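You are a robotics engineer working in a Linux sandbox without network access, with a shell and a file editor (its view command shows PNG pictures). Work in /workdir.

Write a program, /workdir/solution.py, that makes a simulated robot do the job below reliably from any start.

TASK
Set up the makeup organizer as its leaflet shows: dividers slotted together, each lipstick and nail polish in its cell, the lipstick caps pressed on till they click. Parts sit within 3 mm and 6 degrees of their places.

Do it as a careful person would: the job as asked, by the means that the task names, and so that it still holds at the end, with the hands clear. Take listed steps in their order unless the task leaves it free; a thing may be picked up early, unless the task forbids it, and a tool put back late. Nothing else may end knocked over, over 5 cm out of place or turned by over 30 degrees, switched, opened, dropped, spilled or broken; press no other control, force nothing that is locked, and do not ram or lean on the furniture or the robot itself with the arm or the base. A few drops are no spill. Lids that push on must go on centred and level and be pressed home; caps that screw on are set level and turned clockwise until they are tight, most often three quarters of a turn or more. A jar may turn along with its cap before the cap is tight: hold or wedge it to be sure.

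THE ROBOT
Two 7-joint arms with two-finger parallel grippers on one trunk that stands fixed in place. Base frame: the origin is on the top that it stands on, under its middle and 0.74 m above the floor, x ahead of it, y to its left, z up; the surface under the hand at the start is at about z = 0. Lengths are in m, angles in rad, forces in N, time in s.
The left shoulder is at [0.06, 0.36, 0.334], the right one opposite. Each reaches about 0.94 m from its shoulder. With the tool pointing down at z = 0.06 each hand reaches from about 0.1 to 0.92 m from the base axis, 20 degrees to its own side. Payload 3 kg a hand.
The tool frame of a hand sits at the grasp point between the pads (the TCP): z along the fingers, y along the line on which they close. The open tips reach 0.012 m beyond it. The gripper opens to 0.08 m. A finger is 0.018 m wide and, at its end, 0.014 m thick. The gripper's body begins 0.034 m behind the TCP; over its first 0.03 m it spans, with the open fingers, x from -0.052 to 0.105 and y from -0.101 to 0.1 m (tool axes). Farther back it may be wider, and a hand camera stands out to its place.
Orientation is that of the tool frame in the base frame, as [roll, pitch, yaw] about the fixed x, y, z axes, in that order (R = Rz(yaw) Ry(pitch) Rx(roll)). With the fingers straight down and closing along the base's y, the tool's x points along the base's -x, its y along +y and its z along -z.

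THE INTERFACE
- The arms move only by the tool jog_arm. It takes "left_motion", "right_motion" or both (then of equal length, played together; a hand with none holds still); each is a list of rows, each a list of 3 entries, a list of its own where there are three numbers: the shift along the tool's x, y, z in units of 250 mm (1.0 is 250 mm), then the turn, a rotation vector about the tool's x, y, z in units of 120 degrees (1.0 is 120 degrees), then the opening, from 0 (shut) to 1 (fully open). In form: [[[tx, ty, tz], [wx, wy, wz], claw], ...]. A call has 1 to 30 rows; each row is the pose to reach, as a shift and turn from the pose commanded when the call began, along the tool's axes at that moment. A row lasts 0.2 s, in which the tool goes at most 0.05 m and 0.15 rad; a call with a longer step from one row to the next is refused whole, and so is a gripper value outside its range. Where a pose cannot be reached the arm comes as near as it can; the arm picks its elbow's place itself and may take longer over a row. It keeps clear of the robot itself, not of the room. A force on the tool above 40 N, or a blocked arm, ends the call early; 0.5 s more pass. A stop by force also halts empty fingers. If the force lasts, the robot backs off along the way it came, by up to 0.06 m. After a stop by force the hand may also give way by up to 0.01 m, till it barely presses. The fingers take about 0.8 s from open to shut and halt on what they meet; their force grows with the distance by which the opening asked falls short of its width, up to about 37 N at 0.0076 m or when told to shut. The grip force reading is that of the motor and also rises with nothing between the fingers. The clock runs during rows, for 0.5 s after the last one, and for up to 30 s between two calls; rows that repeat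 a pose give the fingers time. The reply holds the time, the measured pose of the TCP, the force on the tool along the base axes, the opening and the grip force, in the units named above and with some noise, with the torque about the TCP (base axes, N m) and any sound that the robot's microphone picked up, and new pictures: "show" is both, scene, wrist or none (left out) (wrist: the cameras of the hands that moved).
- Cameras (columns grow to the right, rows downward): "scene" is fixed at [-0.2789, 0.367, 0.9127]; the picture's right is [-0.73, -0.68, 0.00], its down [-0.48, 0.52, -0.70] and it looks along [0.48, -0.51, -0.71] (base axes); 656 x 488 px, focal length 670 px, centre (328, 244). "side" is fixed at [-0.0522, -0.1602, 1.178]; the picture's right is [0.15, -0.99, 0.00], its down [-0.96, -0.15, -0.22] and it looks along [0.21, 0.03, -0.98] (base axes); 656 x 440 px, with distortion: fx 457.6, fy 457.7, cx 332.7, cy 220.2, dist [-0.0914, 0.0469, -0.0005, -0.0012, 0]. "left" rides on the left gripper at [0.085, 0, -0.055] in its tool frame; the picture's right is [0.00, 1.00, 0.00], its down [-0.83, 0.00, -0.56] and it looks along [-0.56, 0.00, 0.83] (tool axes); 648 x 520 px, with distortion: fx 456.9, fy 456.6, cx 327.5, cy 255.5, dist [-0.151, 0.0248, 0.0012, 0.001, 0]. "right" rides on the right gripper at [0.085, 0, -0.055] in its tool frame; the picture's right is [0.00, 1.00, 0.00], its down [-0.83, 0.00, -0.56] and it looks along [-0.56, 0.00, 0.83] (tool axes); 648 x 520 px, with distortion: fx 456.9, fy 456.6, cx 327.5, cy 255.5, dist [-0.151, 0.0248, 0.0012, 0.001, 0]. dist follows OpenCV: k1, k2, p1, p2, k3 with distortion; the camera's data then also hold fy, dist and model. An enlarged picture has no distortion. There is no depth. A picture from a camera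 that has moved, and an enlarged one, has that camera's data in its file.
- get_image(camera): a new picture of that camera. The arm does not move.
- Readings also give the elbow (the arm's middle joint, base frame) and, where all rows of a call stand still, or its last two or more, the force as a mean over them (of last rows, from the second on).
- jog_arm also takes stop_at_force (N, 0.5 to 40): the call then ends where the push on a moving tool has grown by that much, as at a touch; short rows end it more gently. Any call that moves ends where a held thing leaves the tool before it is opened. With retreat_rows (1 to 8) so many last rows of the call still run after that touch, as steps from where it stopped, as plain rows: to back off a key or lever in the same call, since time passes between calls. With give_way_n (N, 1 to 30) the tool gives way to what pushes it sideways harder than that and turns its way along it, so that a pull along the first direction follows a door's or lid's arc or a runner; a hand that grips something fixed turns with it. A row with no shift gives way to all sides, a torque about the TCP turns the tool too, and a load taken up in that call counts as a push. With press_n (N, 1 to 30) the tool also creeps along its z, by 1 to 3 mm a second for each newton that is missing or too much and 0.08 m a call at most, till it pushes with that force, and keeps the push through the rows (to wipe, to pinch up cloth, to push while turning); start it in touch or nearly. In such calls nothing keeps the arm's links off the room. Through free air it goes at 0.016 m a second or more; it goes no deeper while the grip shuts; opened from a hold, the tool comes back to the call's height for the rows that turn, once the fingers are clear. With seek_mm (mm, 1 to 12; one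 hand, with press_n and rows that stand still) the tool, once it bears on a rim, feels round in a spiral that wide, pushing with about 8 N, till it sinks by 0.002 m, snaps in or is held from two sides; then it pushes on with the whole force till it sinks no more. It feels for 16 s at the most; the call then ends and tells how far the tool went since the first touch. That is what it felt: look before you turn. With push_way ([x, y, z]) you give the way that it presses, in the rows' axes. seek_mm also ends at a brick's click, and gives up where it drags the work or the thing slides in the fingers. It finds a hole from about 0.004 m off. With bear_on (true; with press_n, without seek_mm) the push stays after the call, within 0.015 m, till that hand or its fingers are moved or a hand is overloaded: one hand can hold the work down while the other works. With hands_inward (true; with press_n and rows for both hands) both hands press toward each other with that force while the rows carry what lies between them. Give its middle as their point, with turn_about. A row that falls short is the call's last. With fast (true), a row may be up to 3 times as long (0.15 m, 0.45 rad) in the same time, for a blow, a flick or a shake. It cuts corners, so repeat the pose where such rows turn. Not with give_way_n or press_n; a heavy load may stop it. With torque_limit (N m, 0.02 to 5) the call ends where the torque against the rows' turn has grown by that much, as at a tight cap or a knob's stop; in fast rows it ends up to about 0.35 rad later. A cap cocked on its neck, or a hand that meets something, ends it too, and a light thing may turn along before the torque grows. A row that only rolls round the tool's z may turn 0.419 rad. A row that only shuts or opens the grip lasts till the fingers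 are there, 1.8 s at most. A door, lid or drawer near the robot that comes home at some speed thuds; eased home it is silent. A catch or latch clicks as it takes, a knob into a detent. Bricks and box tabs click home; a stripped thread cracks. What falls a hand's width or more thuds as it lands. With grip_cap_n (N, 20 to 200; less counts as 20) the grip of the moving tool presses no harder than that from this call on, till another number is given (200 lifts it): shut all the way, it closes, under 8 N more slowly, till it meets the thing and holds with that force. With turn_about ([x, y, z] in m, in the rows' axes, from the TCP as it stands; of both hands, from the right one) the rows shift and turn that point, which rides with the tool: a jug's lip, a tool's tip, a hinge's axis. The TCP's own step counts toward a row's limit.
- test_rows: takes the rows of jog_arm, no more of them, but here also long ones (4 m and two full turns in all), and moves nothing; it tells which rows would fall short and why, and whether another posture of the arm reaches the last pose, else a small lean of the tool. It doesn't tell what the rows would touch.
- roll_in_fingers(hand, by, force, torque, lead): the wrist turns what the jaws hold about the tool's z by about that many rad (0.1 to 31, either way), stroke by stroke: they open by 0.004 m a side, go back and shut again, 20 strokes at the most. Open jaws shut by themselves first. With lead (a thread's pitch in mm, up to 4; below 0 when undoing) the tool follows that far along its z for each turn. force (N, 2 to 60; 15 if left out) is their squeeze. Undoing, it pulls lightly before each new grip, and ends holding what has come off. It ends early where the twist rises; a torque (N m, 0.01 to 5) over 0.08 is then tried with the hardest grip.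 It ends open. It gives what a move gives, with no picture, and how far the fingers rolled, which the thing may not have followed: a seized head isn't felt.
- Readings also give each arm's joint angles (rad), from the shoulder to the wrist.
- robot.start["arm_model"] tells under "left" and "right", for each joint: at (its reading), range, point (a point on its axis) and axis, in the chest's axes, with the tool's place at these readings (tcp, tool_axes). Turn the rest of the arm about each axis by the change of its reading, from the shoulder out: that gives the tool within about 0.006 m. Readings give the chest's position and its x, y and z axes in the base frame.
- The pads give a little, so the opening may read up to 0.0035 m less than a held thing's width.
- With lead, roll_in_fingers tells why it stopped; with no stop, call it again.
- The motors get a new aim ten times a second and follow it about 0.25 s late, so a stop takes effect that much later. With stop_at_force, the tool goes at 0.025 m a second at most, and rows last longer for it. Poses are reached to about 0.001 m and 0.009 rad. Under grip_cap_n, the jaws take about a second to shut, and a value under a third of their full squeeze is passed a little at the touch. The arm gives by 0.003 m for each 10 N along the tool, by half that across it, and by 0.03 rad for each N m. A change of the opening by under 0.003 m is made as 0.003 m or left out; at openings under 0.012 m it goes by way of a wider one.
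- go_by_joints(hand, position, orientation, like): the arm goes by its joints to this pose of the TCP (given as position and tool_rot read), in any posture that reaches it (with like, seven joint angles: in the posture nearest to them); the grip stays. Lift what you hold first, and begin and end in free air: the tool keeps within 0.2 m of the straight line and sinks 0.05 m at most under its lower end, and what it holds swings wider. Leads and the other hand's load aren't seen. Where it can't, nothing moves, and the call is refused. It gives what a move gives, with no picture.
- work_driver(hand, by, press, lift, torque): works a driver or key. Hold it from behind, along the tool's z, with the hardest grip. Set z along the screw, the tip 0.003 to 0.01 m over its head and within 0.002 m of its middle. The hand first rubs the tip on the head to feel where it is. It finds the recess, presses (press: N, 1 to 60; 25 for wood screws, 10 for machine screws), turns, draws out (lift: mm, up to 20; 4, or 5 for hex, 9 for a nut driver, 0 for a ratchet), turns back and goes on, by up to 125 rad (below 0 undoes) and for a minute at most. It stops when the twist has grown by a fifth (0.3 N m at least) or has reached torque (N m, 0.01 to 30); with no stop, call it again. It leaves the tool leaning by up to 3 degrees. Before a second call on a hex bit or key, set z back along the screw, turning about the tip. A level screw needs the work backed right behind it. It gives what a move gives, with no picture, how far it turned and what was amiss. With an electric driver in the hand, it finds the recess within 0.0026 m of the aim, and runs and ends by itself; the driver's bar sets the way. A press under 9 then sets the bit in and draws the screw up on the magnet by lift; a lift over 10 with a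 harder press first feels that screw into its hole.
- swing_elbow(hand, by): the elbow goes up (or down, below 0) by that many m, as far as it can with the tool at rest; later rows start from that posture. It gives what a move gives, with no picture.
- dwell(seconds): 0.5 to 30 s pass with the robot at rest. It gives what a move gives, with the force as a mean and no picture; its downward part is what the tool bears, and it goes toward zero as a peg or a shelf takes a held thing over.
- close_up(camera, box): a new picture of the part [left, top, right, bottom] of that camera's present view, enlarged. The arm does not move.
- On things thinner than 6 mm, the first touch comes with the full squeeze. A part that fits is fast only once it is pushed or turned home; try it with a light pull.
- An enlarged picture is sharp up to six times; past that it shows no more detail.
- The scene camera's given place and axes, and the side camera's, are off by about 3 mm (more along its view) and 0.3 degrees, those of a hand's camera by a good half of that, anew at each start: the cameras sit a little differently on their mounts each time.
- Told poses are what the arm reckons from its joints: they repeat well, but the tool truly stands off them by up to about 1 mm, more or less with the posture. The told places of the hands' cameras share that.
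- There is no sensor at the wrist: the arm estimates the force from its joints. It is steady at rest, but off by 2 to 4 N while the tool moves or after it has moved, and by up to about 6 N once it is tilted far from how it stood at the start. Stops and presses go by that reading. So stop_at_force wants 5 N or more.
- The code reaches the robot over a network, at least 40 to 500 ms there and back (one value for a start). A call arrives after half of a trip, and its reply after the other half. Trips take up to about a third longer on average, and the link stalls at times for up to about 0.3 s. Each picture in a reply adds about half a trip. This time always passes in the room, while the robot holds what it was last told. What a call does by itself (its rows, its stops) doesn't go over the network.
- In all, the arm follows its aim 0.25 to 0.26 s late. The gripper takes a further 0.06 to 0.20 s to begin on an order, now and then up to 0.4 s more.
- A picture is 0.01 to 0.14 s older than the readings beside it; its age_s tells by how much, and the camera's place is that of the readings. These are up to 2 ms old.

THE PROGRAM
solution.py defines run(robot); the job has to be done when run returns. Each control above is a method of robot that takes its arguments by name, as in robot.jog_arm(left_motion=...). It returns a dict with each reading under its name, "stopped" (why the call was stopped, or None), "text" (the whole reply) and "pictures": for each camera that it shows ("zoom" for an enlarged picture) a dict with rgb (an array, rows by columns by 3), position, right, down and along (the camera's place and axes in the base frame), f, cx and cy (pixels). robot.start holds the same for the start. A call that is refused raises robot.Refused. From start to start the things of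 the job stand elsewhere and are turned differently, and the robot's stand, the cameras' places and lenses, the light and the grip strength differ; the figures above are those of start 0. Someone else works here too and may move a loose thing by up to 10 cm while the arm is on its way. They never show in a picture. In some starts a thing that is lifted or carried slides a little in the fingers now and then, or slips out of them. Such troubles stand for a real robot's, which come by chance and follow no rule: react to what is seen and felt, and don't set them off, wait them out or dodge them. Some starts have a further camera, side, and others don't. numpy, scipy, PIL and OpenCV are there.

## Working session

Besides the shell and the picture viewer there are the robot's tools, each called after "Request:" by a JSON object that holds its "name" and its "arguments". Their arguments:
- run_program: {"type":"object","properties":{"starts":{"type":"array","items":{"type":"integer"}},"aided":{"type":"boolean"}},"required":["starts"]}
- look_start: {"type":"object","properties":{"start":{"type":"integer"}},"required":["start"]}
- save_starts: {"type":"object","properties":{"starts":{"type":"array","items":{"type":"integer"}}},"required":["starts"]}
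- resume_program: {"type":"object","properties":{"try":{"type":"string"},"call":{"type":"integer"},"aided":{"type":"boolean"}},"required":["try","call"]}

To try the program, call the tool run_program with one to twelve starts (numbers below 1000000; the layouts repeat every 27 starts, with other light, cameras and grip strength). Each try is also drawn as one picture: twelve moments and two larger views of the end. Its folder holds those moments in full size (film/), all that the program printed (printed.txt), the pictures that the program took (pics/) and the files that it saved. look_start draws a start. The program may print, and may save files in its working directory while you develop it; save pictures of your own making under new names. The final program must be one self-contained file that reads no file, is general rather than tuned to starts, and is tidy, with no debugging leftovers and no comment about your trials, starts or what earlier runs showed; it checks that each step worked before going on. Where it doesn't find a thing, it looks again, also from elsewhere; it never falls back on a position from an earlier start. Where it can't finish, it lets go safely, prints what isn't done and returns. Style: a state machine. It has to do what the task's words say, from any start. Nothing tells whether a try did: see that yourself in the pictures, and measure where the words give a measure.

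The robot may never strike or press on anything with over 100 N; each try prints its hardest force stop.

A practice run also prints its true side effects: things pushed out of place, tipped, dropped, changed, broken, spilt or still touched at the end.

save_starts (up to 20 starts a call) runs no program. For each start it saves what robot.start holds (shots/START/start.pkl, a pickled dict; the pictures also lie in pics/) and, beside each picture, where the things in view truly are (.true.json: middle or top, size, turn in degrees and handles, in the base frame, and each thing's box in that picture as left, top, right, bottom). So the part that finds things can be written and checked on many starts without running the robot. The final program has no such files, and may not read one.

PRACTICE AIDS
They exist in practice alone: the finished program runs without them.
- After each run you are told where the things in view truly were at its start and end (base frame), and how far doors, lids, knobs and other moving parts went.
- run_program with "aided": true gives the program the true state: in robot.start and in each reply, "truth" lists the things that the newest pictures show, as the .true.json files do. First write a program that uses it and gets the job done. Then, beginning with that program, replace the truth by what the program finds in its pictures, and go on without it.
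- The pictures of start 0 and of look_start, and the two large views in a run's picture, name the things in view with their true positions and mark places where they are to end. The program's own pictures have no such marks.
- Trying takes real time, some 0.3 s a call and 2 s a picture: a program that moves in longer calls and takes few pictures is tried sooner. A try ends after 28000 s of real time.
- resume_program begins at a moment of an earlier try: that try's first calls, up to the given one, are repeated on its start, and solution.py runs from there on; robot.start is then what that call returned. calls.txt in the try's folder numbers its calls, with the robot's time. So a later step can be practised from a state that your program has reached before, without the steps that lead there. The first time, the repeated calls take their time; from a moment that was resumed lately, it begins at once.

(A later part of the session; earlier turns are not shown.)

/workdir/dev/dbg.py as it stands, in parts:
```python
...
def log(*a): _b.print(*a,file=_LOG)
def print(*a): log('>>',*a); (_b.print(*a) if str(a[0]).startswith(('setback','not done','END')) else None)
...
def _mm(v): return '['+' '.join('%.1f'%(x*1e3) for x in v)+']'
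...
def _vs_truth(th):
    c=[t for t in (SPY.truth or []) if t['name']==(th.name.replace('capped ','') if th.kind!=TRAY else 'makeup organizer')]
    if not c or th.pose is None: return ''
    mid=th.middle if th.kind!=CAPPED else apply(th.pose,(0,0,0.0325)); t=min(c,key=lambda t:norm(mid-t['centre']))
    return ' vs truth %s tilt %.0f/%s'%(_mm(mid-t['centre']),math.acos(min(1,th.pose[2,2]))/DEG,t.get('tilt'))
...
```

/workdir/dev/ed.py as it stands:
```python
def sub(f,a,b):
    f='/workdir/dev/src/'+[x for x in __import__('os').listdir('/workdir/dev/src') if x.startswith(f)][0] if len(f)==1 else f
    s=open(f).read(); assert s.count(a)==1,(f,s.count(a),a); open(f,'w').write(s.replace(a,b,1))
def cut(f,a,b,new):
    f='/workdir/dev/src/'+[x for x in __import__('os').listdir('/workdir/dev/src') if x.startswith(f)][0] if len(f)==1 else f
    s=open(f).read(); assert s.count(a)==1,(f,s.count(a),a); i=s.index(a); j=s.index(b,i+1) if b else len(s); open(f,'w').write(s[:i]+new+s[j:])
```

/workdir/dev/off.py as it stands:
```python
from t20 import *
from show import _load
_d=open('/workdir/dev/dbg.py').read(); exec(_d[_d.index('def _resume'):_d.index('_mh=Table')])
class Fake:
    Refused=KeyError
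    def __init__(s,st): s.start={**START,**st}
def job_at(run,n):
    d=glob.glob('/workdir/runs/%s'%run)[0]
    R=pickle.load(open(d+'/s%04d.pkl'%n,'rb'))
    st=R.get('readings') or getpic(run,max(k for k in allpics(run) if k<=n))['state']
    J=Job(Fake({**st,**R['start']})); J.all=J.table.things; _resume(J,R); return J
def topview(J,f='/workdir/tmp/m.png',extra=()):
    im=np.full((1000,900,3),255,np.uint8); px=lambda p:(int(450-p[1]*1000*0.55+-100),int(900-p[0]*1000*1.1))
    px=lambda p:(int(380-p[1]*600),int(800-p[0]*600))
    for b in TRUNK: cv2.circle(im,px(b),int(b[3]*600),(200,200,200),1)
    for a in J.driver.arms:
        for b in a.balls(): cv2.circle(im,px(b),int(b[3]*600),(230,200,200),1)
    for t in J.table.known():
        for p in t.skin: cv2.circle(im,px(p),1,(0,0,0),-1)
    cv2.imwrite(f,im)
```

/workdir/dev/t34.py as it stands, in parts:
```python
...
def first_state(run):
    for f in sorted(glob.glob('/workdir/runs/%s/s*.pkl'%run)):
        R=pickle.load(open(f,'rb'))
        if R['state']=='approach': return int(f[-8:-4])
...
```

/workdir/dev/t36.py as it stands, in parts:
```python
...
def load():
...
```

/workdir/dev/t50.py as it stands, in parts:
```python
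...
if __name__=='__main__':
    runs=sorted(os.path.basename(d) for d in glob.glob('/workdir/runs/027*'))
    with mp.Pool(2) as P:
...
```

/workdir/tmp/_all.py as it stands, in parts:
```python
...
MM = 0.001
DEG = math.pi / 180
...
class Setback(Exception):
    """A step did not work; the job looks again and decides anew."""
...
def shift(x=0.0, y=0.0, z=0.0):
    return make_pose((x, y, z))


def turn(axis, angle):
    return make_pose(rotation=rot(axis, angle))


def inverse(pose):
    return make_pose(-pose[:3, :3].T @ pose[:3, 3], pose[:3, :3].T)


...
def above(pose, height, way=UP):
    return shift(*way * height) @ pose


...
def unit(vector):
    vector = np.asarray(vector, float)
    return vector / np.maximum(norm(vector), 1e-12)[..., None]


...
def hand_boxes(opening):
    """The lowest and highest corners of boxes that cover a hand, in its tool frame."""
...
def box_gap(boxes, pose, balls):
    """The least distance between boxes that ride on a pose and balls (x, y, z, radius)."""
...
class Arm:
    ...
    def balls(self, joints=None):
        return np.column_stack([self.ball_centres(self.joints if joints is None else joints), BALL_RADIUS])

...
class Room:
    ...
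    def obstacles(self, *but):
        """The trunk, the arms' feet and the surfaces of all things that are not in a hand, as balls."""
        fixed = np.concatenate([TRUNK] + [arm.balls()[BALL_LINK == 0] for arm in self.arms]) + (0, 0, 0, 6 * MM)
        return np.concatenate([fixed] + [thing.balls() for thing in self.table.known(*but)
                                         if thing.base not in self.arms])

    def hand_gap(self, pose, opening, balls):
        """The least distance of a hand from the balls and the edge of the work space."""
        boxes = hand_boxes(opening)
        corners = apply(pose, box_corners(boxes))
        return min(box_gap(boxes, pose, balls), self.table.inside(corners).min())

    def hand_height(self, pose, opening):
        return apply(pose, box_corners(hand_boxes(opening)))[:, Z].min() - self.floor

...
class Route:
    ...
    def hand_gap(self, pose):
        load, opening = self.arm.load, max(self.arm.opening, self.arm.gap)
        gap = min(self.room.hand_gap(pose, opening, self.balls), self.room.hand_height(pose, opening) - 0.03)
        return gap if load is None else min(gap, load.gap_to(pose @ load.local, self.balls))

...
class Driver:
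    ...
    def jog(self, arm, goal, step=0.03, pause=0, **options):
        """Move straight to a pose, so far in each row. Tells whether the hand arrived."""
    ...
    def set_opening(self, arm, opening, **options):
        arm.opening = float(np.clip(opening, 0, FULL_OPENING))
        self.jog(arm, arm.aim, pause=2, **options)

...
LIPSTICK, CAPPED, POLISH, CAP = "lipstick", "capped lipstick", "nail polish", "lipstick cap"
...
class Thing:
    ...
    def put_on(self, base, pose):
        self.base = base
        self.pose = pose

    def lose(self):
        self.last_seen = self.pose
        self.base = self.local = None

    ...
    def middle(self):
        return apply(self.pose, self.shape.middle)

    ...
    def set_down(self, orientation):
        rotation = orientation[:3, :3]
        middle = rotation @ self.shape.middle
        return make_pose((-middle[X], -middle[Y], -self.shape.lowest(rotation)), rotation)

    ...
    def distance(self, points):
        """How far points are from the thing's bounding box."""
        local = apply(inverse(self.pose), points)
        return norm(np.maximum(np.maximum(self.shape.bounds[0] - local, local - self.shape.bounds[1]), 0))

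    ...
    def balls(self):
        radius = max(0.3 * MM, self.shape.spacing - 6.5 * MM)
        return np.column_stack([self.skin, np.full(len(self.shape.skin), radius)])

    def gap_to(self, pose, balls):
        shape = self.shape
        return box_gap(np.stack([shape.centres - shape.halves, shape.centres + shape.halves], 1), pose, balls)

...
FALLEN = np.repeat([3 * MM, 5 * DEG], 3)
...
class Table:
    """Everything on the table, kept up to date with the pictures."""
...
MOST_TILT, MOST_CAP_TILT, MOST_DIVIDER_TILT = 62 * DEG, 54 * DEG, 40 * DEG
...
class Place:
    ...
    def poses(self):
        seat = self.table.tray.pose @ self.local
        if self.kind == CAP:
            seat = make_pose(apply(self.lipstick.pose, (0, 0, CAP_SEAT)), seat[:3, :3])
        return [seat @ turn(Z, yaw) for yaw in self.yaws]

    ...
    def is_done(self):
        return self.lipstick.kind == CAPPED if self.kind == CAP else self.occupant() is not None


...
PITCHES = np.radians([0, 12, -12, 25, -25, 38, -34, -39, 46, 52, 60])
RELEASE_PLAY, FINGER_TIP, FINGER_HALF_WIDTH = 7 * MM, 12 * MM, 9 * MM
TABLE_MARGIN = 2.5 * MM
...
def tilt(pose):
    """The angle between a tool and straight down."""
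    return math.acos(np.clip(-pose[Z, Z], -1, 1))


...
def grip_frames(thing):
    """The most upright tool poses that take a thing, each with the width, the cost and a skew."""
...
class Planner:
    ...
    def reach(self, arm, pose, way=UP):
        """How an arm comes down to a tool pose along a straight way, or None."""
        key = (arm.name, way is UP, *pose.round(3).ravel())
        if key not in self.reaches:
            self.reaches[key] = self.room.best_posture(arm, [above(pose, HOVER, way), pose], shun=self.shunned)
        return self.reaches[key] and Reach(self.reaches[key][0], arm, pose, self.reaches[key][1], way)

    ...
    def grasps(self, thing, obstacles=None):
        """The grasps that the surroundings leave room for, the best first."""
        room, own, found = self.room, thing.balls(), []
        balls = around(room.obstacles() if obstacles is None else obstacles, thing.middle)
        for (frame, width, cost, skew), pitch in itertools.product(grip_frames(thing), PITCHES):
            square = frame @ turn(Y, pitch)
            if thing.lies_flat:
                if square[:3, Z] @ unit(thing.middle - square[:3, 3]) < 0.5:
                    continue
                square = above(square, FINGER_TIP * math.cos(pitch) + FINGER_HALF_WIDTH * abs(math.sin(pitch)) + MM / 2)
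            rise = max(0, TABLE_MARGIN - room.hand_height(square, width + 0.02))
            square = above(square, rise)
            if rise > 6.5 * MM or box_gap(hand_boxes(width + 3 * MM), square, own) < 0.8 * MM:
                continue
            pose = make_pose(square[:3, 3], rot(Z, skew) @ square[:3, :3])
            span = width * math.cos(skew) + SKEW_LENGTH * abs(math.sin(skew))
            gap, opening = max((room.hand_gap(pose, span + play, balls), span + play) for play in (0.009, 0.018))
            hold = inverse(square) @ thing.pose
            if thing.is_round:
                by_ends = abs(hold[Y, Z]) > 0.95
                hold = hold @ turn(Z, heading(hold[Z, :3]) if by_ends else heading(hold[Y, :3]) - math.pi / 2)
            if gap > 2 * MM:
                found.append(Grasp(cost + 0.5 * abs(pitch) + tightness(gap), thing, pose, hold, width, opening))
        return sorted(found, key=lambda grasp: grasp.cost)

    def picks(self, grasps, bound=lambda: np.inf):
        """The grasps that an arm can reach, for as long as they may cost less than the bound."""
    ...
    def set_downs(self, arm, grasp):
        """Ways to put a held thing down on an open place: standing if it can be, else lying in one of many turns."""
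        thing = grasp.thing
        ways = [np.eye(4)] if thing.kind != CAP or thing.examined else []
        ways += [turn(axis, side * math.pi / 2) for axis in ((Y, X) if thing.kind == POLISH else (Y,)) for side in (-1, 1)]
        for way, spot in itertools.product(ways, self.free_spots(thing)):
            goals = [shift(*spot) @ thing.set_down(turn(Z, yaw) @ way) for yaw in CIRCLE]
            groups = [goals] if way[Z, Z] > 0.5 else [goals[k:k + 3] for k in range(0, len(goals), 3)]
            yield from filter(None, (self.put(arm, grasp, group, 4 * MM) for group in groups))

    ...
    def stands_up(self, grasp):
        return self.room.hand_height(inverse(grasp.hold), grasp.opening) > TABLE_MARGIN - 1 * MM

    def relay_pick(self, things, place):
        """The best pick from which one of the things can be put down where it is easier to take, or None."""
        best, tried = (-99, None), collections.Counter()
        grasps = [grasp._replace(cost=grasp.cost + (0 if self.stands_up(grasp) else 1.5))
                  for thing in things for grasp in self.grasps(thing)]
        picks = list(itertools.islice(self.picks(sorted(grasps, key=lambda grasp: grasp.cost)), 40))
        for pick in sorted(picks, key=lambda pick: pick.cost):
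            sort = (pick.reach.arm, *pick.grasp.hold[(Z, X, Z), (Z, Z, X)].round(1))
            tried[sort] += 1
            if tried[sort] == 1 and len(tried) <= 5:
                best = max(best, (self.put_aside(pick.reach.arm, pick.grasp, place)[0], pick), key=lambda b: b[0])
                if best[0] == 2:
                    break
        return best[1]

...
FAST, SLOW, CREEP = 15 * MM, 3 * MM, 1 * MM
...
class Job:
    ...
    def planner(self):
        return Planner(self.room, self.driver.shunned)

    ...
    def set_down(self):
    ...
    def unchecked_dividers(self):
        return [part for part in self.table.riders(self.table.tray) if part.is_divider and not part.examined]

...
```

```bash
cd /workdir/dev; export OMP_NUM_THREADS=1; ./build.sh src/*.py dbg.py; cat py build.sh; cat > /tmp/a.py <<'E'
from t34 import *
def one(a):
    run,k,seed=a; J=job_at(run,first_state(run)); T=J.table; r=np.random.default_rng(seed)
    d=T.parts[k]
    if k: T.parts[0].put_on(T.tray,J.places[0].poses()[0])
    d.base=d.local=None
    for _ in range(99):
        d.pose=shift(*T.tray.middle[:2]+r.normal(0,0.08,2))@d.set_down(turn(Z,r.uniform(0,6.3))@turn(X,r.choice([-1,1])*math.pi/2))
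        if d.gap_to(d.pose,J.room.obstacles(d))>0.003 and T.tray.distance(d.skin).min()>0: break
    P=J.planner(); room=J.room; own=d.balls(); balls=room.obstacles()
    print(run,d.name,d.middle,d.lies_flat,len(P.grasps(d)),len(list(P.picks(P.grasps(d)))))
    for (frame, width, cost, skew), pitch in itertools.product(grip_frames(d)[:2], PITCHES):
        square = frame @ turn(Y, pitch)
        if square[:3, Z] @ unit(d.middle - square[:3, 3]) < 0.5: continue
        square = above(square, FINGER_TIP * math.cos(pitch) + FINGER_HALF_WIDTH * abs(math.sin(pitch)) + MM / 2)
        rise = max(0, TABLE_MARGIN - room.hand_height(square, width + 0.02))
        square = above(square, rise)
        print('  ',pitch/DEG,'rise %.1f own %.1f gap %.1f'%(rise*1e3,1e3*box_gap(hand_boxes(width + 3 * MM), square, own),1e3*room.hand_gap(square,width+0.009,balls)), square[:3,3])
runs=sorted(os.path.basename(d) for d in glob.glob('/workdir/runs/027*'))
for i in range(4): one((runs[i],i%2,i))
E
./py /tmp/a.py
```

```text
#!/bin/bash
cd /workdir/dev; PYTHONPATH=.:$PYTHONPATH python3 "$@"
#!/bin/bash
# build.sh files...
cd /workdir/dev; cat "$@" > ../solution.py; python3 -m py_compile ../solution.py
027_start54 long divider [ 0.123 -0.27   0.002] True 0 0
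   38.0 rise 0.0 own 1.3 gap -27.0 [ 0.082 -0.223  0.017]
   46.0 rise 0.0 own 1.2 gap -24.7 [ 0.082 -0.223  0.017]
   52.0 rise 0.0 own 1.2 gap -22.8 [ 0.082 -0.223  0.017]
   59.99999999999999 rise 9.7 own 8.4 gap -17.9 [ 0.082 -0.223  0.026]
   -34.0 rise 0.0 own 1.2 gap -39.6 [ 0.165 -0.316  0.017]
   -39.0 rise 7.7 own 6.5 gap -34.1 [ 0.165 -0.316  0.025]
027_start55 short divider [0.202 0.03  0.002] True 0 0
   38.0 rise 0.0 own 1.2 gap -31.9 [0.222 0.019 0.017]
   46.0 rise 0.0 own 1.3 gap -31.9 [0.222 0.019 0.017]
   52.0 rise 0.0 own 1.2 gap -32.0 [0.222 0.019 0.017]
   59.99999999999999 rise 9.7 own 8.2 gap -30.9 [0.222 0.019 0.026]
   -34.0 rise 0.0 own 1.2 gap -21.4 [0.183 0.04  0.017]
   -39.0 rise 7.7 own 6.1 gap -18.3 [0.183 0.04  0.025]
027_start57 long divider [0.35  0.077 0.002] True 2 4
   38.0 rise 0.0 own 1.3 gap -10.7 [0.371 0.135 0.017]
   46.0 rise 0.0 own 1.2 gap -11.0 [0.371 0.135 0.017]
   52.0 rise 0.0 own 1.2 gap -11.3 [0.371 0.135 0.017]
   59.99999999999999 rise 9.7 own 8.4 gap -11.2 [0.371 0.135 0.026]
   -34.0 rise 0.0 own 1.2 gap -11.5 [0.329 0.018 0.017]
   -39.0 rise 7.7 own 6.5 gap -9.2 [0.329 0.018 0.025]
027_start59 short divider [ 0.237 -0.158  0.002] True 0 0
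   38.0 rise 0.0 own 1.2 gap -8.9 [ 0.242 -0.179  0.017]
   46.0 rise 0.0 own 1.3 gap -13.1 [ 0.242 -0.179  0.017]
   52.0 rise 0.0 own 1.2 gap -15.8 [ 0.242 -0.179  0.017]
   59.99999999999999 rise 9.7 own 8.1 gap -17.1 [ 0.242 -0.179  0.026]
   -34.0 rise 0.0 own 1.2 gap -7.5 [ 0.232 -0.136  0.017]
   -39.0 rise 7.7 own 6.2 gap -5.9 [ 0.232 -0.136  0.025]
```

```bash
cd /workdir/dev; export OMP_NUM_THREADS=1; cat > /tmp/e.py <<'E'
from ed import *
sub('g','''                if square[:3, Z] @ unit(thing.middle - square[:3, 3]) < 0.5:
                    continue
''','')
sub('g','''        ways += [turn(axis, side * math.pi / 2) for axis in ((Y, X) if thing.kind == POLISH else (Y,)) for side in (-1, 1)]
''','''        ways += [turn(axis, side * math.pi / 2) for axis in ((Y,) if thing.is_round else (Y, X)) for side in (-1, 1)]
''')
sub('g','''        return self.room.hand_height(inverse(grasp.hold), grasp.opening) > TABLE_MARGIN - 1 * MM
''','''        """Whether a thing that is held so can be put down upright, or on end if it is a divider that lies flat."""
        if grasp.thing.lies_flat:
            return abs(grasp.hold[Z, X]) > math.cos(MOST_TILT)
        return self.room.hand_height(inverse(grasp.hold), grasp.opening) > TABLE_MARGIN - 1 * MM
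''')
E
./py /tmp/e.py; ./build.sh src/*.py dbg.py; time ./py t50.py
```

```text
start54 [ 0.123 -0.27 ] gap 7 ['no way to take the long divider']
start55 [0.202 0.03 ] gap 6 ['pink  r x-0 t0 c0.4 -> t0 u2.0 up[0 0 1] 2s', 'short r x22 t38 c1.0 -> t38 u1.0 up[0 1 0] 11s', 'short r x-22 t38 c0.8 -> t38 u1.0 up[0 1 0] 9s', 'short r x-22 t38 c0.6 -> t38 u1.0 up[0 1 0] 10s', 'short r x-22 t38 c0.6 -> t38 u1.0 up[0 1 0] 10s', 'short r x-22 t38 c0.6 -> t38 u1.0 up[0 1 0] 11s']
start57 [0.35  0.077] gap 19 ['long  r x-20 t38 c1.0 -> t52 u2.0 up[-1  0  0] 5s', 'long  r x-20 t60 c2.6 IN t30']
start59 [ 0.237 -0.158] gap 11 ['no way to take the short divider']
start62 [0.151 0.03 ] gap 40 ['long  l x62 t12 c2.2 -> t12 u1.0 up[ 0 -1  0] 12s', 'long  l x-62 t38 c0.4 -> t38 u1.0 up[ 0 -1  0] 10s', 'long  l x-62 t38 c0.4 -> t38 u1.0 up[ 0 -1  0] 12s', 'long  l x-62 t38 c0.4 -> t38 u1.0 up[ 0 -1  0] 11s', 'long  l x-62 t38 c0.4 -> t38 u1.0 up[ 0 -1  0] 10s', 'long  l x-62 t38 c0.4 -> t38 u1.0 up[ 0 -1  0] 11s']
start64 [0.429 0.011] gap 8 ['short r x-22 t12 c2.1 -> t12 u1.0 up[ 0 -1  0] 6s', 'short l x22 t34 c1.7 -> t56 u2.0 up[1 0 0] 4s', 'short l x18 t52 c3.5 IN t38']
start68 [0.154 0.037] gap 10 ['long  r x-20 t12 c3.0 -> t12 u1.0 up[ 0 -1  0] 17s', 'long  r x-62 t38 c1.2 -> t52 u2.0 up[-1  0  0] 4s', 'long  r x-20 t52 c4.1 IN t38']
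start69 [ 0.217 -0.217] gap 13 ['lipst l x-5 t25 c4.2 -> t0 u2.0 up[-1  0  0] 4s', 'short l x-22 t12 c2.0 -> t12 u1.0 up[0 1 0] 11s', 'short l x-22 t38 c0.4 -> t38 u1.0 up[0 1 0] 12s', 'short l x22 t38 c0.6 -> t52 u2.0 up[1 0 0] 2s', 'short l x18 t60 c3.6 IN t30']
start70 [ 0.068 -0.171] gap 18 ['long  l x62 t12 c3.4 -> t12 u1.0 up[0 1 0] 16s', 'long  r x-62 t38 c1.1 -> t52 u2.0 up[-1  0  0] 3s', 'long  l x-20 t52 c3.5 IN t38']
start72 [0.216 0.228] gap 40 ['short r x-22 t0 c2.1 -> t0 u1.0 up[0 1 0] 9s', 'short r x22 t38 c0.6 -> t52 u2.0 up[1 0 0] 1s', 'short l x18 t60 c4.2 IN t30']
start73 [ 0.187 -0.086] gap 11 ['long  l x-62 t12 c2.7 -> t12 u1.0 up[ 0 -1  0] 20s', 'long  l x62 t38 c0.7 -> t52 u2.0 up[1 0 0] 2s', 'long  l x20 t60 c1.8 IN t30']
start75 [0.133 0.035] gap 19 ['no way to take the short divider']
real	2m5.114s
user	3m37.068s
sys	0m2.121s
```

```bash
cd /workdir/dev; cat src/f_find.py src/c_drive.py
```

```text
# ---------------------------------------------------------------- finding the things

ON_TABLE = (4 * MM, 4 * MM, 0.6 * MM, 0.2 * DEG, 0.2 * DEG, 4 * DEG)
IN_TRAY = (0.45 * MM, 0.45 * MM, 0.3 * MM, 0.2 * DEG, 0.2 * DEG, 0.7 * DEG)
PROPPED = (1 * MM, 0.4 * MM, 1.5 * MM, 0.3 * DEG, 2 * DEG, 0.5 * DEG)
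FALLEN = np.repeat([3 * MM, 5 * DEG], 3)
UNCALIBRATED = np.repeat([5 * MM, 1 * DEG], 3)
CLEAR_LIKENESS, FAIR_LIKENESS, POOR_LIKENESS = 0.6, 0.33, 0.1
SHARP_FIT, FAIR_FIT, LEAST_FALLEN_FIT = 0.72, 0.42, 0.75
IN_HAND = (0.3 * MM, 0.4 * MM, 0.3 * MM, 0.3 * DEG, 0.25 * DEG)
SLID = (2.5 * MM, 0.4 * MM, 2.5 * MM, 0.3 * DEG, 0.3 * DEG)
SWUNG = (1 * MM, 0.4 * MM, 1 * MM, 0.3 * DEG, 1 * DEG)
LEAST_SLIDE = 2 * MM
# How a held thing may have moved: how unlikely that is, the slide down and across, and the swing.
SLIPS = sorted((0.012 * (slide + abs(across)) + 0.006 * abs(swing), slide * MM, across * MM, swing * DEG)
               for slide in (0, 2.5, 5, 7.5, 10, 13, 16) for across in (0, -2.5, 2.5, -5, 5)
               for swing in (0, -3, 3, -6, 6, -10, 10, -15, 15, -20, 20) if abs(across) < 5 or not swing)
WORK_SPACE = ((-0.45, -0.85), (0.69, 0.9))
WALL_MARGIN = 10 * MM
RACK_SLOTS = [shift(y=y * MM, z=SEAT[RACK]) for y in (60, 20, -20, -60)]


def showing(thing, views):
    """The views that hold some of a thing, those with the most of it first."""
    counts = [view.shows(thing.skin[::7]).sum() for view in views]
    return [views[k] for k in np.argsort(counts, kind="stable")[::-1] if counts[k]]


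class Table:
    """Everything on the table, kept up to date with the pictures."""

    def __init__(self):
        self.low, self.high = np.array(WORK_SPACE)
        self.leaflet, self.tray, self.rack = Thing(LEAFLET), Thing(TRAY), Thing(RACK)
        dividers = [Thing(LONG), Thing(SHORT), Thing(SHORT), Thing(SHORT)]
        for divider, slot in zip(dividers, RACK_SLOTS):
            divider.base, divider.local = self.rack, slot
        self.parts = dividers + [Thing(kind, None if kind == CAP else colour)
                                 for kind in (POLISH, LIPSTICK, CAP) for colour in COLOURS]

    @property
    def things(self):
        return [self.leaflet, self.tray, self.rack] + self.parts

    def known(self, *but):
        return [thing for thing in self.things if thing.pose is not None and thing not in but]

    def lost(self):
        return [thing for thing in self.things if thing.local is None]

    def riders(self, base):
        return [thing for thing in self.parts if thing.base is base]

    def strays(self):
        """The parts that are seen to first: dividers that are neither in the rack nor in the tray, and all on the tray."""
        return [part for part in self.parts if part.base is None and (
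            part.is_divider or self.tray.distance(part.skin * (1, 1, 0) + 0.01 * UP).min() == 0)]

    def inside(self, points):
        """How far points are from the edge of the work space."""
        return np.minimum(points[..., :2] - self.low, self.high - points[..., :2]).min(-1)

    def find_wall(self, views):
        """Let the work space reach as far ahead as the mat does, which ends at the wall."""
        xs, ys = np.arange(0.55, 0.9, 2 * MM), np.arange(-0.75, 0.5, 0.02)
        points, votes = np.array([(x, y, 0) for x in xs for y in ys]), 0
        for view in views:
            bare = view.shows(points) & (cast_all(self.known(), view.eye, unit(points - view.eye))[1] == MAT)
            votes += (bare * (view.share(MAT, view.project(points)) - 0.5)).reshape(len(xs), -1).sum(1)
        if np.sum(votes) and np.cumsum(votes).max() > 50:
            self.high[X] = xs[np.cumsum(votes).argmax()] - WALL_MARGIN

    def update(self, views):
        """Check all that is believed against new views, and look for what has been moved or has come into view."""
        unseen = [thing for thing in self.known() if thing.base is None and not self.review(thing, views)]
        for thing in self.lost():
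            if thing.last_seen is None or thing.kind in SEAT:
                self.find(thing, views)
        for thing in unseen:
            if thing in self.parts:
                self.find_moved(thing, views)

    def review(self, thing, views):
        """Follow a thing that is not quite where it was, or give it up for lost. Tells whether it was seen.

        Only views from above count, since walls that are seen from low down take on the colour of the mat.
        """
        views = [view for view in showing(thing, views) if unit(view.eye - thing.middle)[Z] > 0.3]
        likeness, sights = judge(thing, views, self.known(thing))
        if sights < 0.4:
            return sights > 0.1 and likeness > FAIR_LIKENESS
        if likeness < FAIR_LIKENESS:
            believed = thing.pose
            better, sights = self.settle(thing, views, 8 * MM)
            if better < max(FAIR_LIKENESS, likeness + 0.15) or sights < 0.4:
                thing.pose = believed
                if likeness < POOR_LIKENESS and thing is not self.leaflet:
                    thing.lose()
        return thing.pose is not None

    def measure(self, thing, views):
        """Measure a thing that rests near its believed pose. Tells the share of its edges that were found."""
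        thing.level()
        start, others, best = thing.pose, self.known(thing), (0.0, 0.0, thing.pose)
        if thing.base is self.tray and views:
            support = fit_edges(thing, views, others, IN_TRAY, reach=1 * MM)
            thing.pose = thing.pose if thing.is_round else start
            best = (support + 0.15, support, thing.pose)
            if thing.is_divider or support > (0.62 if thing.is_round else 0.5):
                return support
        reach = max(2.5 * MM, 0.04 * thing.shape.radius)
        for x, y in ((0, 0), (0, 1), (0, -1), (1, 0), (-1, 0)) if views else ():
            thing.pose = shift(*rot(Z, heading(start[:3, X])) @ (x * reach, y * reach, 0)) @ start
            support = fit_edges(thing, views, others, ON_TABLE, reach=reach)
            best = max(best, (support - 0.04 * abs(x + y), support, thing.pose), key=lambda fit: fit[0])
            if best[0] > SHARP_FIT:
                break
        _, support, thing.pose = best
        return support

    def measure_held(self, thing, view):
        """Measure how a thing sits in the fingers, where it may have slid or swung. Tells how sharp the fit is."""
        tool, others, hold = thing.base.pose, self.known(thing), thing.hold
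        frame = tool @ turn(Y, math.atan2(hold[X, Z], hold[Z, Z]))
        down = -tool[Z, :3] * (1, 0, 1)
        hangs = thing.stands and thing.kind in (LIPSTICK, POLISH)

        def fit(start, spread, reach):
            thing.local = start
            spin = (0.4 if thing.is_divider else 2) * DEG
            return fit_edges(thing, [view], others, (*spread, spin), frame, reach), thing.local

        support, steady = fit(hold, IN_HAND, 1 * MM)
        best = (support + 0.08, support, steady)
        support, local = fit(steady, SLID, 1 * MM)
        if norm((local - hold)[::2, 3]) > LEAST_SLIDE and support > best[1] - 0.03 and not thing.is_divider:
            best = (support, support, local)
        for doubt, slide, across, swing in SLIPS if thing.is_divider or best[1] < SHARP_FIT else ():
            if best[0] < 0.88 - doubt and not (hangs and swing):
                move = shift(*down * slide + np.cross(down, (0, across, 0))) @ turn(Y, swing)
                support, local = fit(move @ hold, SWUNG if swing or thing.is_divider else SLID, 1.5 * MM)
                best = max(best, (support - doubt, support, local), key=lambda option: option[0])
        _, support, thing.local = best
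        if thing.local is not steady:
            thing.hold = thing.local
        return support

    def measure_seating(self, divider, seat, views):
        """Find from side views how high each end of a divider stands over its seat. Tells how sharp the fit is."""
        others, half = self.known(divider), divider.shape.bounds[1, X]
        divider.pose = seat
        support = fit_edges(divider, views, others, IN_TRAY, reach=1 * MM)
        best = (support + 0.1, support, seat)
        for first, second in itertools.product(np.arange(0, 29, 4) * MM, repeat=2):
            if best[0] > 0.85:
                break
            divider.pose = seat @ shift(z=(first + second) / 2) @ turn(Y, math.asin((first - second) / (2 * half)))
            support = fit_edges(divider, views, others, PROPPED, divider.pose, 1.5 * MM)
            best = max(best, (support, support, divider.pose), key=lambda fit: fit[0])
        _, support, divider.pose = best
        return support

    def find_mouth(self, cap, view):
        """Turn a cap's pose the right way round: its open end is a dark disc in a bright ring."""
        length = cap.shape.bounds[1, Z]
        facing = unit(view.eye - cap.middle) @ cap.pose[:3, Z]
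        rings = apply(cap.pose @ shift(z=length * (facing > 0)),
                      np.multiply.outer((2 * MM, 4 * MM, 6 * MM, 10.3 * MM), rot(Z, CIRCLE)[..., X]))
        ways = rings[-1] - view.eye
        in_sight = view.shows(rings[-1]) & (cast_all(self.known(cap), view.eye, unit(ways))[0] > norm(ways) - 3 * MM)
        if abs(facing) > 0.35 and in_sight.mean() > 0.8:
            light = sample(view.tones, view.project(rings))[..., 0] ** 2
            if (np.median(light[:-1]) < 0.62 * np.median(light[-1])) == (facing > 0):
                cap.pose = cap.pose @ shift(z=length) @ turn(Y, math.pi)
            cap.examined = True

    def find_front(self, holder, views):
        """Turn the pose of the tray or the rack the right way round, by its label, its slots and what is in it."""
        riders = self.riders(holder)
        whole, others, fits = holder.with_riders(riders), self.known(holder, *riders), []
        for pose in holder.spun((0, 180)):
            fits.append([0, pose])
            for view in showing(holder, views):
                whole.pose = pose
                fits[-1][0] += fit_edges(whole, [view], others, UNCALIBRATED, reach=5 * MM)
        holder.pose = max(fits, key=lambda fit: fit[0])[1]

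    def settle(self, thing, views, reach):
        """Measure a thing that may be some way from its believed pose, and judge the result."""
        others = self.known(thing)
        spins = [0] if thing.is_round and thing.stands else [0, -4, 4, -8, 8]
        match_colours(thing, views[:3], others, thing.spun(spins), shift_grid(reach, 4))
        self.measure(thing, views)
        return judge(thing, views, others)

    def find(self, thing, views):
        if thing is self.leaflet:
            return self.find_leaflet(views)
        whole = thing.with_riders(self.riders(thing)) if self.riders(thing) else thing
        thing.pose = self.search(whole, thing.resting_poses(), views, self.patches(thing, views), FAIR_LIKENESS)
        if thing.pose is not None and thing.kind in SEAT:
            if thing.last_seen is None or self.parts[0].base is thing is self.rack:
                self.find_front(thing, views)
            else:
                thing.pose = max(thing.spun((0, 180)), key=lambda pose: pose[:3, X] @ thing.last_seen[:3, X])
        thing.examined = False
        return thing.pose is not None

    def find_moved(self, thing, views):
        """Look for a part near where it is believed to be or was last seen."""
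        believed = thing.pose
        thing.last_seen = thing.last_seen if believed is None else believed
        middle = apply(thing.last_seen, thing.shape.middle)
        patches = [patch for patch in self.patches(thing, views) if norm(patch[0] - middle) < 0.13]
        thing.pose = None
        found = self.search(thing, thing.resting_poses(), views, patches, 0.5)
        thing.pose = believed if found is None else found
        thing.examined &= found is None

    def find_fallen(self, thing, views, near):
        """Look for a part near a point in views from several sides. It may lie in any way, also on other things."""
        others, middle = self.known(), shift(*thing.shape.middle)

        def fit(pose):
            thing.pose = pose
            support = fit_edges(thing, views, others, FALLEN, reach=3 * MM)
            likeness, sights = judge(thing, views, others)
            return (support + likeness / 2) * (sights > 0.5), thing.pose

        fits = [fit(pose) for pose in likely_poses(thing, views, others, near)[:12]]
        if fits and thing.is_divider:
            pose = max(fits, key=lambda option: option[0])[1]
            fits += [fit(pose @ middle @ turn(axis, math.pi) @ inverse(middle)) for axis in (X, Y, Z)]
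        thing.pose = max([(LEAST_FALLEN_FIT, None)] + fits, key=lambda option: option[0])[1]
        thing.examined = False
        if thing.pose is not None:
            thing.level()

    def find_leaflet(self, views):
        leaflet = self.leaflet
        leaflet.pose = shift(0.5, 0, 0) @ turn(Y, 30 * DEG)
        for reach, count, turns in ((0.3, 12, (-10, 0, 10)), (0.03, 5, range(-9, 10, 3)), (0.006, 3, (-1, 0, 1))):
            match_colours(leaflet, views, [], leaflet.spun(turns), shift_grid(reach, count), 25)
        fit_edges(leaflet, views, [], ON_TABLE, reach=8 * MM)
        likeness, sights = judge(leaflet, views, [])
        if likeness < FAIR_LIKENESS or sights < 0.3:
            leaflet.pose = None
        return leaflet.pose is not None

    def patches(self, thing, views):
        """Places on the mat with a thing's colour and no known thing to account for it, the widest first."""
        material, stride, found = thing.shape.materials[0], 3, []
        alike = [other for other in self.known() if other.kind in (LEAFLET, RACK, LONG, SHORT)
                 or material in other.shape.materials or material == DARK_WOOD
                 or (material == WOOD and other is not self.tray)]
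        for view in views:
            coloured = view.shares[material][::stride, ::stride] > 128
            mask = np.zeros(coloured.shape, np.uint8)
            rows, columns = np.nonzero(coloured & view.region_for(thing)[::stride, ::stride])
            pixels = np.column_stack([columns, rows]) * stride
            for offset in ((0, 0), (4, 4), (-4, -4), (4, -4), (-4, 4)):
                pixels = pixels[cast_all(alike, view.eye, view.rays(pixels + offset))[1] == MAT]
            mask[pixels[:, 1] // stride, pixels[:, 0] // stride] = 1
            mask = cv2.morphologyEx(mask, cv2.MORPH_CLOSE, np.ones((3, 3)))
            _, _, stats, centres = cv2.connectedComponentsWithStats(mask)
            places = view.at_height(centres[1:] * stride, min(thing.shape.middle[Z], 0.025))
            areas = stats[1:, cv2.CC_STAT_AREA] * (stride * view.pixel_size(places)) ** 2
            found += [(area, place, view) for area, place in zip(areas / thing.shape.radius ** 2, places)
                      if 0.04 < area < 8 and self.inside(place) > 0]
        return [patch[1:] for patch in sorted(found, key=lambda patch: -patch[0])]

    def search(self, thing, poses, views, patches, least):
        """The pose near one of the patches at which the thing agrees best with the views, or None."""
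        others, radius = self.known(), thing.shape.radius
        best = (least, None)
        for place, view in patches[:5]:
            seeing = [view] + [other for other in views if other is not view and other.shows(place)[0]]
            match_colours(thing, seeing[:2], others, [shift(*place[:2]) @ pose for pose in poses],
                          shift_grid(0.55 * radius, 6), 25 if radius < 0.06 else 41)
            likeness, sights = self.settle(thing, seeing, 0.12 * radius)
            if likeness > best[0] and sights > 0.55:
                best = (likeness, thing.pose)
                if likeness > CLEAR_LIKENESS:
                    break
        thing.pose = None
        return best[1]


MOUNT_SPREAD = np.repeat([2 * MM, 0.3 * DEG], 3)
POSTURE_SPREAD = np.repeat([0.35 * MM, 0.06 * DEG], 3)


def calibrate(arm, views, table):
    """Work out from views of the tray how a camera sits on its hand. Tells how far the views disagree."""
    tray, others = table.tray, table.known(table.tray)
    tray.level()
    for reach in (5 * MM, 2 * MM):
        start, frame = tray.pose, shift(*tray.middle)
        weights = np.concatenate([MOUNT_SPREAD, (0.01, 0.01, 0.4 * MM, 0.1 * DEG, 0.1 * DEG, 5 * DEG)]) ** -2
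        normal, push = np.diag(weights), -weights * np.r_[twist_between(np.eye(4), arm.mount_error), np.zeros(6)]
        sightings = []
        for view in views:
            tray.pose = start
            if fit_edges(tray, [view], others, UNCALIBRATED, reach=reach) > 0.4:
                seen = twist_between(frame, tray.pose @ inverse(start) @ frame)
                weight = np.linalg.inv(tray.covariance + np.diag(POSTURE_SPREAD ** 2))
                slope = np.hstack([-adjoint(inverse(frame) @ view.pose), np.eye(6)])
                normal, push = normal + slope.T @ weight @ slope, push + slope.T @ weight @ seen
                sightings.append((slope, seen))
        errors = np.linalg.solve(normal, push)
        arm.mount_error = arm.mount_error @ twist_pose(errors[:6])
        tray.pose = frame @ twist_pose(errors[6:]) @ inverse(frame) @ start
    if len(sightings) < max(4, len(views) - 1):
        return np.inf
    return max(norm((slope @ errors - seen)[:2]) for slope, seen in sightings)


# ---------------------------------------------------------------- moving and taking pictures

CAMERA_MOUNT = shift(0.085, 0, -0.055) @ turn(Y, -34.2 * DEG) @ turn(Z, 90 * DEG)
ROW_SHIFT, ROW_TURN, MOST_ROWS = 0.25, 120 * DEG, 30
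FINE_PIXEL = 0.12 * MM


class Driver:
    """The robot's controls, in terms of poses."""

    def __init__(self, robot, table):
        self.robot = robot
        self.arms = [Arm(name, robot.start) for name in ("left", "right")]
        self.room = Room(self.arms, table)
        self.shunned = []
        self.reply = None
        self.take(robot.start)
        for arm in self.arms:
            arm.aim = arm.pose

    def take(self, reply):
        self.reply = reply
        for arm in self.arms:
            arm.read(reply)
        for arm in self.arms:
            if arm.load is not None and arm.gap < 0.4 * arm.held_gap:
                dropped, arm.load, arm.aim = arm.load, None, arm.pose
                dropped.lose()
                raise Setback("the %s slipped out of the fingers" % dropped.name)

    @staticmethod
    def rows(arm, twists):
        return [[(twist[:3] / ROW_SHIFT).tolist(), (twist[3:] / ROW_TURN).tolist(), arm.opening / FULL_OPENING]
                for twist in twists]

    def jog(self, arm, goal, step=0.03, pause=0, **options):
        """Move straight to a pose, so far in each row. Tells whether the hand arrived."""
        twist = twist_between(arm.aim, goal)
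        count = max(1, math.ceil(max(norm(twist[:3]) / step, norm(twist[3:]) / 0.12)))
        if count + pause > MOST_ROWS:
            return (self.jog(arm, arm.aim @ twist_pose(twist / 2), step, **options)
                    and self.jog(arm, goal, step, pause, **options))
        twists = [twist * min(k / count, 1) for k in range(1, count + pause + 1)]
        self.take(self.robot.jog_arm(**{arm.name + "_motion": self.rows(arm, twists)}, **options))
        text = self.reply["text"]
        arrived = not self.reply["stopped"] and "out of reach" not in text
        if "on the row's line" in text:
            done = twist_between(arm.aim, arm.pose)[:3] @ twist[:3] / max(norm(twist[:3]) ** 2, 1e-12)
            arm.aim = arm.aim @ twist_pose(twist * np.clip(done, 0, 1))
        else:
            arm.aim = goal if arrived else arm.pose
        return arrived

    def feel(self, arm, goal, step, force):
        """Move slowly towards a pose till something pushes back. Tells whether the hand got there."""
        return self.jog(arm, goal, step, stop_at_force=force)

    def set_opening(self, arm, opening, **options):
        arm.opening = float(np.clip(opening, 0, FULL_OPENING))
        self.jog(arm, arm.aim, pause=2, **options)

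    def travel(self, arm, joints):
        """Go through free air to a posture."""
        for attempt in range(3):
            if arm.is_near(joints, 2 * MM):
                return
            steps = Route(self.room, arm, joints, attempt).steps()
            if steps is None:
                break
            if all(self.go_by_joints(arm, step) for step in steps):
                return
        self.shunned.append((arm.name, joints))
        raise Setback("the %s arm found no way" % arm.name)

    def go_by_joints(self, arm, joints):
        """Go to a nearby posture; where the robot will not, lead the tool the same way. Tells whether it is there."""
        pose = arm.tool_at(joints)
        try:
            self.take(self.robot.go_by_joints(
                hand=arm.name, position=pose[:3, 3].tolist(), like=joints.tolist(),
                orientation=Rotation.from_matrix(pose[:3, :3]).as_euler("xyz").tolist()))
            arrived = not self.reply["stopped"] and norm(arm.pose[:3, 3] - pose[:3, 3]) < 5 * MM
            arm.aim = pose if arrived else arm.pose
        except self.robot.Refused:
            arrived = all(self.jog(arm, between) for between in arm.tool_at(np.linspace(arm.joints, joints, 4)[1:]))
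        return arrived and arm.is_near(joints, 0.06)

    def park(self, arm):
        if not arm.is_near(PARKED, 0.06):
            self.travel(arm, PARKED)

    def bring(self, arm, joints):
        """Get the other arm out of the way, then go to a posture."""
        self.park(self.room.other(arm))
        self.travel(arm, joints)

    def try_to_bring(self, arm, joints):
        load = arm.load
        try:
            self.bring(arm, joints)
        except Setback:
            if arm.load is not load:
                raise
            return False
        return True

    def picture(self, arm):
        return self.view(arm, self.robot.get_image(camera=arm.name)["pictures"][arm.name])

    def close_up(self, view, points):
        """An enlarged picture of the part of a view, just taken, that holds these points."""
        pixels = np.clip(view.project(points), 0, view.size)
        low, high = pixels.min(0), pixels.max(0)
        share = max(((high - low + 30) / view.size).max(), FINE_PIXEL / view.pixel_size(points.mean(0)))
        half = view.size / 2 * min(share, 1)
        middle = np.clip((low + high) / 2, half, view.size - half)
        box = np.concatenate([middle - half, middle + half]).round().astype(int).tolist()
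        return self.view(view.arm, self.robot.close_up(camera=view.arm.name, box=box)["pictures"]["zoom"])

    def view(self, arm, data):
        return View(data, arm, np.concatenate([TRUNK, arm.balls()[BALL_LINK <= 1], self.room.other(arm).balls()]))


def viewing_pose(point, distance, yaw, pitch):
    """The tool pose at which the hand's camera looks at a point; at 34 degrees of pitch it looks straight down."""
    rotation = (turn(Z, yaw) @ TOOL_DOWN @ turn(Y, pitch) @ CAMERA_MOUNT)[:3, :3]
    return make_pose(point, rotation) @ shift(z=-distance) @ inverse(CAMERA_MOUNT)
```

```bash
cd /workdir/dev; export OMP_NUM_THREADS=1; cat > /tmp/e.py <<'E'
from ed import *
sub('g','''        if grasp.thing.lies_flat:
            return abs(grasp.hold[Z, X]) > math.cos(MOST_TILT)
        return self.room.hand_height(inverse(grasp.hold), grasp.opening) > TABLE_MARGIN - 1 * MM
''','''        angles = (-90, 90) if grasp.thing.lies_flat else (0,)
        poses = [grasp.thing.set_down(turn(Y, angle * DEG)) @ inverse(grasp.hold) for angle in angles]
        return any(tilt(pose) < MOST_TILT and self.room.hand_height(pose, grasp.opening) > TABLE_MARGIN - 1 * MM
                   for pose in poses)
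''')
sub('g','''            sort = (pick.reach.arm, *pick.grasp.hold[(Z, X, Z), (Z, Z, X)].round(1))
''','''            sort = (pick.reach.arm, self.stands_up(pick.grasp), *pick.grasp.hold[(Z, X, Z), (Z, Z, X)].round(1))
''')
E
./py /tmp/e.py; ./build.sh src/*.py dbg.py; time ./py t50.py; ls /workdir/runs | wc -l; ls /workdir/runs | tail -40 | tr '\n' ' '; df -h /workdir | tail -1
```

```text
start54 [ 0.123 -0.27 ] gap 7 ['no way to take the long divider']
start55 [0.202 0.03 ] gap 6 ['pink  r x-0 t0 c0.4 -> t0 u2.0 up[0 0 1] 3s', 'short l x-22 t12 c2.0 -> t12 u1.0 up[0 1 0] 12s', 'short r x-22 t34 c1.3 -> t56 u1.7 up[-1  0  0] 10s', 'short r x18 t52 c5.9 IN t38']
start57 [0.35  0.077] gap 19 ['long  r x-20 t38 c1.0 -> t52 u2.0 up[-1  0  0] 1s', 'long  r x-20 t60 c2.6 IN t30']
start59 [ 0.237 -0.158] gap 11 ['no way to take the short divider']
start62 [0.151 0.03 ] gap 40 ['long  l x62 t12 c2.2 -> t12 u1.0 up[ 0 -1  0] 13s', 'long  l x-20 t38 c1.6 -> t52 u2.0 up[1 0 0] 5s', 'long  l x20 t60 c1.8 IN t30']
start64 [0.429 0.011] gap 8 ['short r x-22 t12 c2.1 -> t12 u1.0 up[ 0 -1  0] 5s', 'short r x22 t34 c1.1 -> t56 u2.0 up[1 0 0] 1s', 'short l x18 t52 c3.5 IN t38']
start68 [0.154 0.037] gap 10 ['long  r x-20 t12 c3.0 -> t12 u1.0 up[ 0 -1  0] 14s', 'long  r x-62 t38 c1.2 -> t52 u2.0 up[-1  0  0] 2s', 'long  r x-20 t52 c4.1 IN t38']
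start69 [ 0.217 -0.217] gap 13 ['lipst l x-5 t25 c4.2 -> t0 u2.0 up[-1  0  0] 4s', 'short l x-22 t12 c2.0 -> t12 u1.0 up[0 1 0] 9s', 'short l x22 t34 c1.4 -> t56 u2.0 up[1 0 0] 1s', 'short l x18 t60 c2.4 IN t30']
start70 [ 0.068 -0.171] gap 18 ['long  l x62 t12 c3.4 -> t12 u1.0 up[0 1 0] 15s', 'long  r x-62 t38 c1.1 -> t52 u2.0 up[-1  0  0] 1s', 'long  l x-20 t52 c3.5 IN t38']
start72 [0.216 0.228] gap 40 ['short r x-22 t0 c2.1 -> t0 u1.0 up[0 1 0] 9s', 'short r x22 t38 c0.6 -> t52 u2.0 up[1 0 0] 1s', 'short l x18 t60 c4.2 IN t30']
start73 [ 0.187 -0.086] gap 11 ['long  l x-62 t12 c2.7 -> t12 u1.0 up[ 0 -1  0] 18s', 'long  l x62 t38 c0.7 -> t52 u2.0 up[1 0 0] 2s', 'long  l x20 t60 c1.8 IN t30']
start75 [0.133 0.035] gap 19 ['no way to take the short divider']
98
021_start13 022_start0 022_start1 022_start12 022_start15 022_start17 022_start19 022_start2 022_start20 022_start21 022_start22 022_start23 022_start3 023_start15 024_start15 025_start0 026_start24 026_start25 026_start26 026_start31 026_start32 026_start33 026_start34 026_start35 026_start36 026_start37 026_start38 026_start40 027_start54 027_start55 027_start57 027_start59 027_start62 027_start64 027_start68 027_start69 027_start70 027_start72 027_start73 027_start75 /dev/vda        252G   17G   66G  20% /
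real	1m12.734s
user	2m3.518s
sys	0m1.464s
```

```bash
cd /workdir/dev; ls exp*; cat > exp10.py <<'E'

_S={}
def HOOK(job,name):
    if not _S:
        r=_S['r']=np.random.default_rng(int(SPY.start['pictures']['scene']['rgb'].sum()))
        _S['n']=int(r.choice([1,1,2,3,4])); _S['state']=r.choice(['carry','insert','insert']); _S['done']=False; _S['from']=None
    if job.setbacks.total()>=10: raise Stop
    if name=='choose' and all(p.is_done() for p in job.places[:4]) and not job.unchecked_dividers():
        print('END dividers done'); raise Stop
    if name=='carry': _S['from']=job.arm.aim[:3,3].copy()
    if name==_S['state'] and not _S['done'] and sum(job.picks.values())>=_S['n'] and job.arm.load.is_divider:
        arm=job.arm; th=arm.load; r=_S['r']; _S['done']=True
        to=job.table.tray.middle if name=='carry' else _S['from']
        d=(to-arm.aim[:3,3])*(1,1,0)*r.uniform(0,0.6)
        job.driver.jog(arm,shift(*d)@arm.aim,FAST)
        print('setback: dev drop',th.name,name,_mm(d))
        arm.load=None; th.lose(); job.driver.set_opening(arm,0.02)
        raise Setback('dev drop')
_ff=Table.find_fallen
def _ff2(s,t,v,n):
    _ff(s,t,v,n); log('      FALLEN',t.name,None if t.pose is None else (_mm(t.middle),'up',t.pose[2,:3],_vs_truth(t)))
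Table.find_fallen=_ff2
E
./build.sh src/*.py dbg.py exp10.py; cat sm lg
```

```text
exp1.py
exp2.py
exp3.py
exp4.py
exp5.py
exp6.py
exp7.py
exp8.py
exp9.py
expc.py
#!/usr/bin/env python3
# sm RUN [width]: one-line story of a run (exact name) or of all runs with that prefix
import sys,glob,os,re
a=sys.argv[1].rstrip('/'); W=int(sys.argv[2]) if len(sys.argv)>2 else 2500
ds=['/workdir/runs/'+a] if os.path.isdir('/workdir/runs/'+a) else sorted(glob.glob('/workdir/runs/'+a+'*'))
for d in ds:
    out=[]
    for l in open(d+'/log.txt'):
        l=l.strip()
        if not re.search(r'^APPROACH|^SET_DOWN|^SEARCH|>>|LOST|FOUND|SLIP|missed|REFUSED',l): continue
        if 'REFUSED' in l: l='REF'
        elif 'missed' in l: l='miss'
        elif 'SLIP' in l:
            m=re.search(r'\[(\S+) \S+ (\S+)\]\(\S+ (\S+) ',l); l='slip(%s,%s,%s)'%m.groups()
        for x,y in ((r'^APPROACH #(\d+) \S+ ',r'; #\1 '),('>> inserted .* left ','in '),('>> setback: (the )?','!!'),('>> ',''),(' tilt ',' '),(' vs truth',''),('lipstick cap','cap'),('lipstick','lip'),('nail polish','pol'),(r'!!.* did not go in','!'),(r'SET_DOWN #(\d+) \S+',r'SD\1'),(' divider',''),(r'pressed (-?\d*\.\d)\d* True',r'pr\1'),(' right ',' R'),(' left ',' L')): l=re.sub(x,y,l)
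        if out and out[-1][0]==l: out[-1][1]+=1
        else: out.append([l,1])
    print('==',os.path.basename(d),'|'.join(l+(' x%d'%n if n>1 else '') for l,n in out).replace('|;',';').replace('|!|','!|')[:W])
#!/usr/bin/env python3
# lg RUN a b [regex]: log lines between calls a and b
import sys,re
run,a,b=sys.argv[1],int(sys.argv[2]),int(sys.argv[3]); rx=sys.argv[4] if len(sys.argv)>4 else '.'
n=0
for l in open('/workdir/runs/%s/log.txt'%run):
    m=re.search(r'#(\d+)',l)
    if m: n=int(m.group(1))
    if a<=n<=b and re.search(rx,l) and not l.rstrip().endswith('picture'): print(('' if m else '%d '%n)+l.strip().replace('lipstick cap','cap').replace(' vs truth',' vs')[:170])
```

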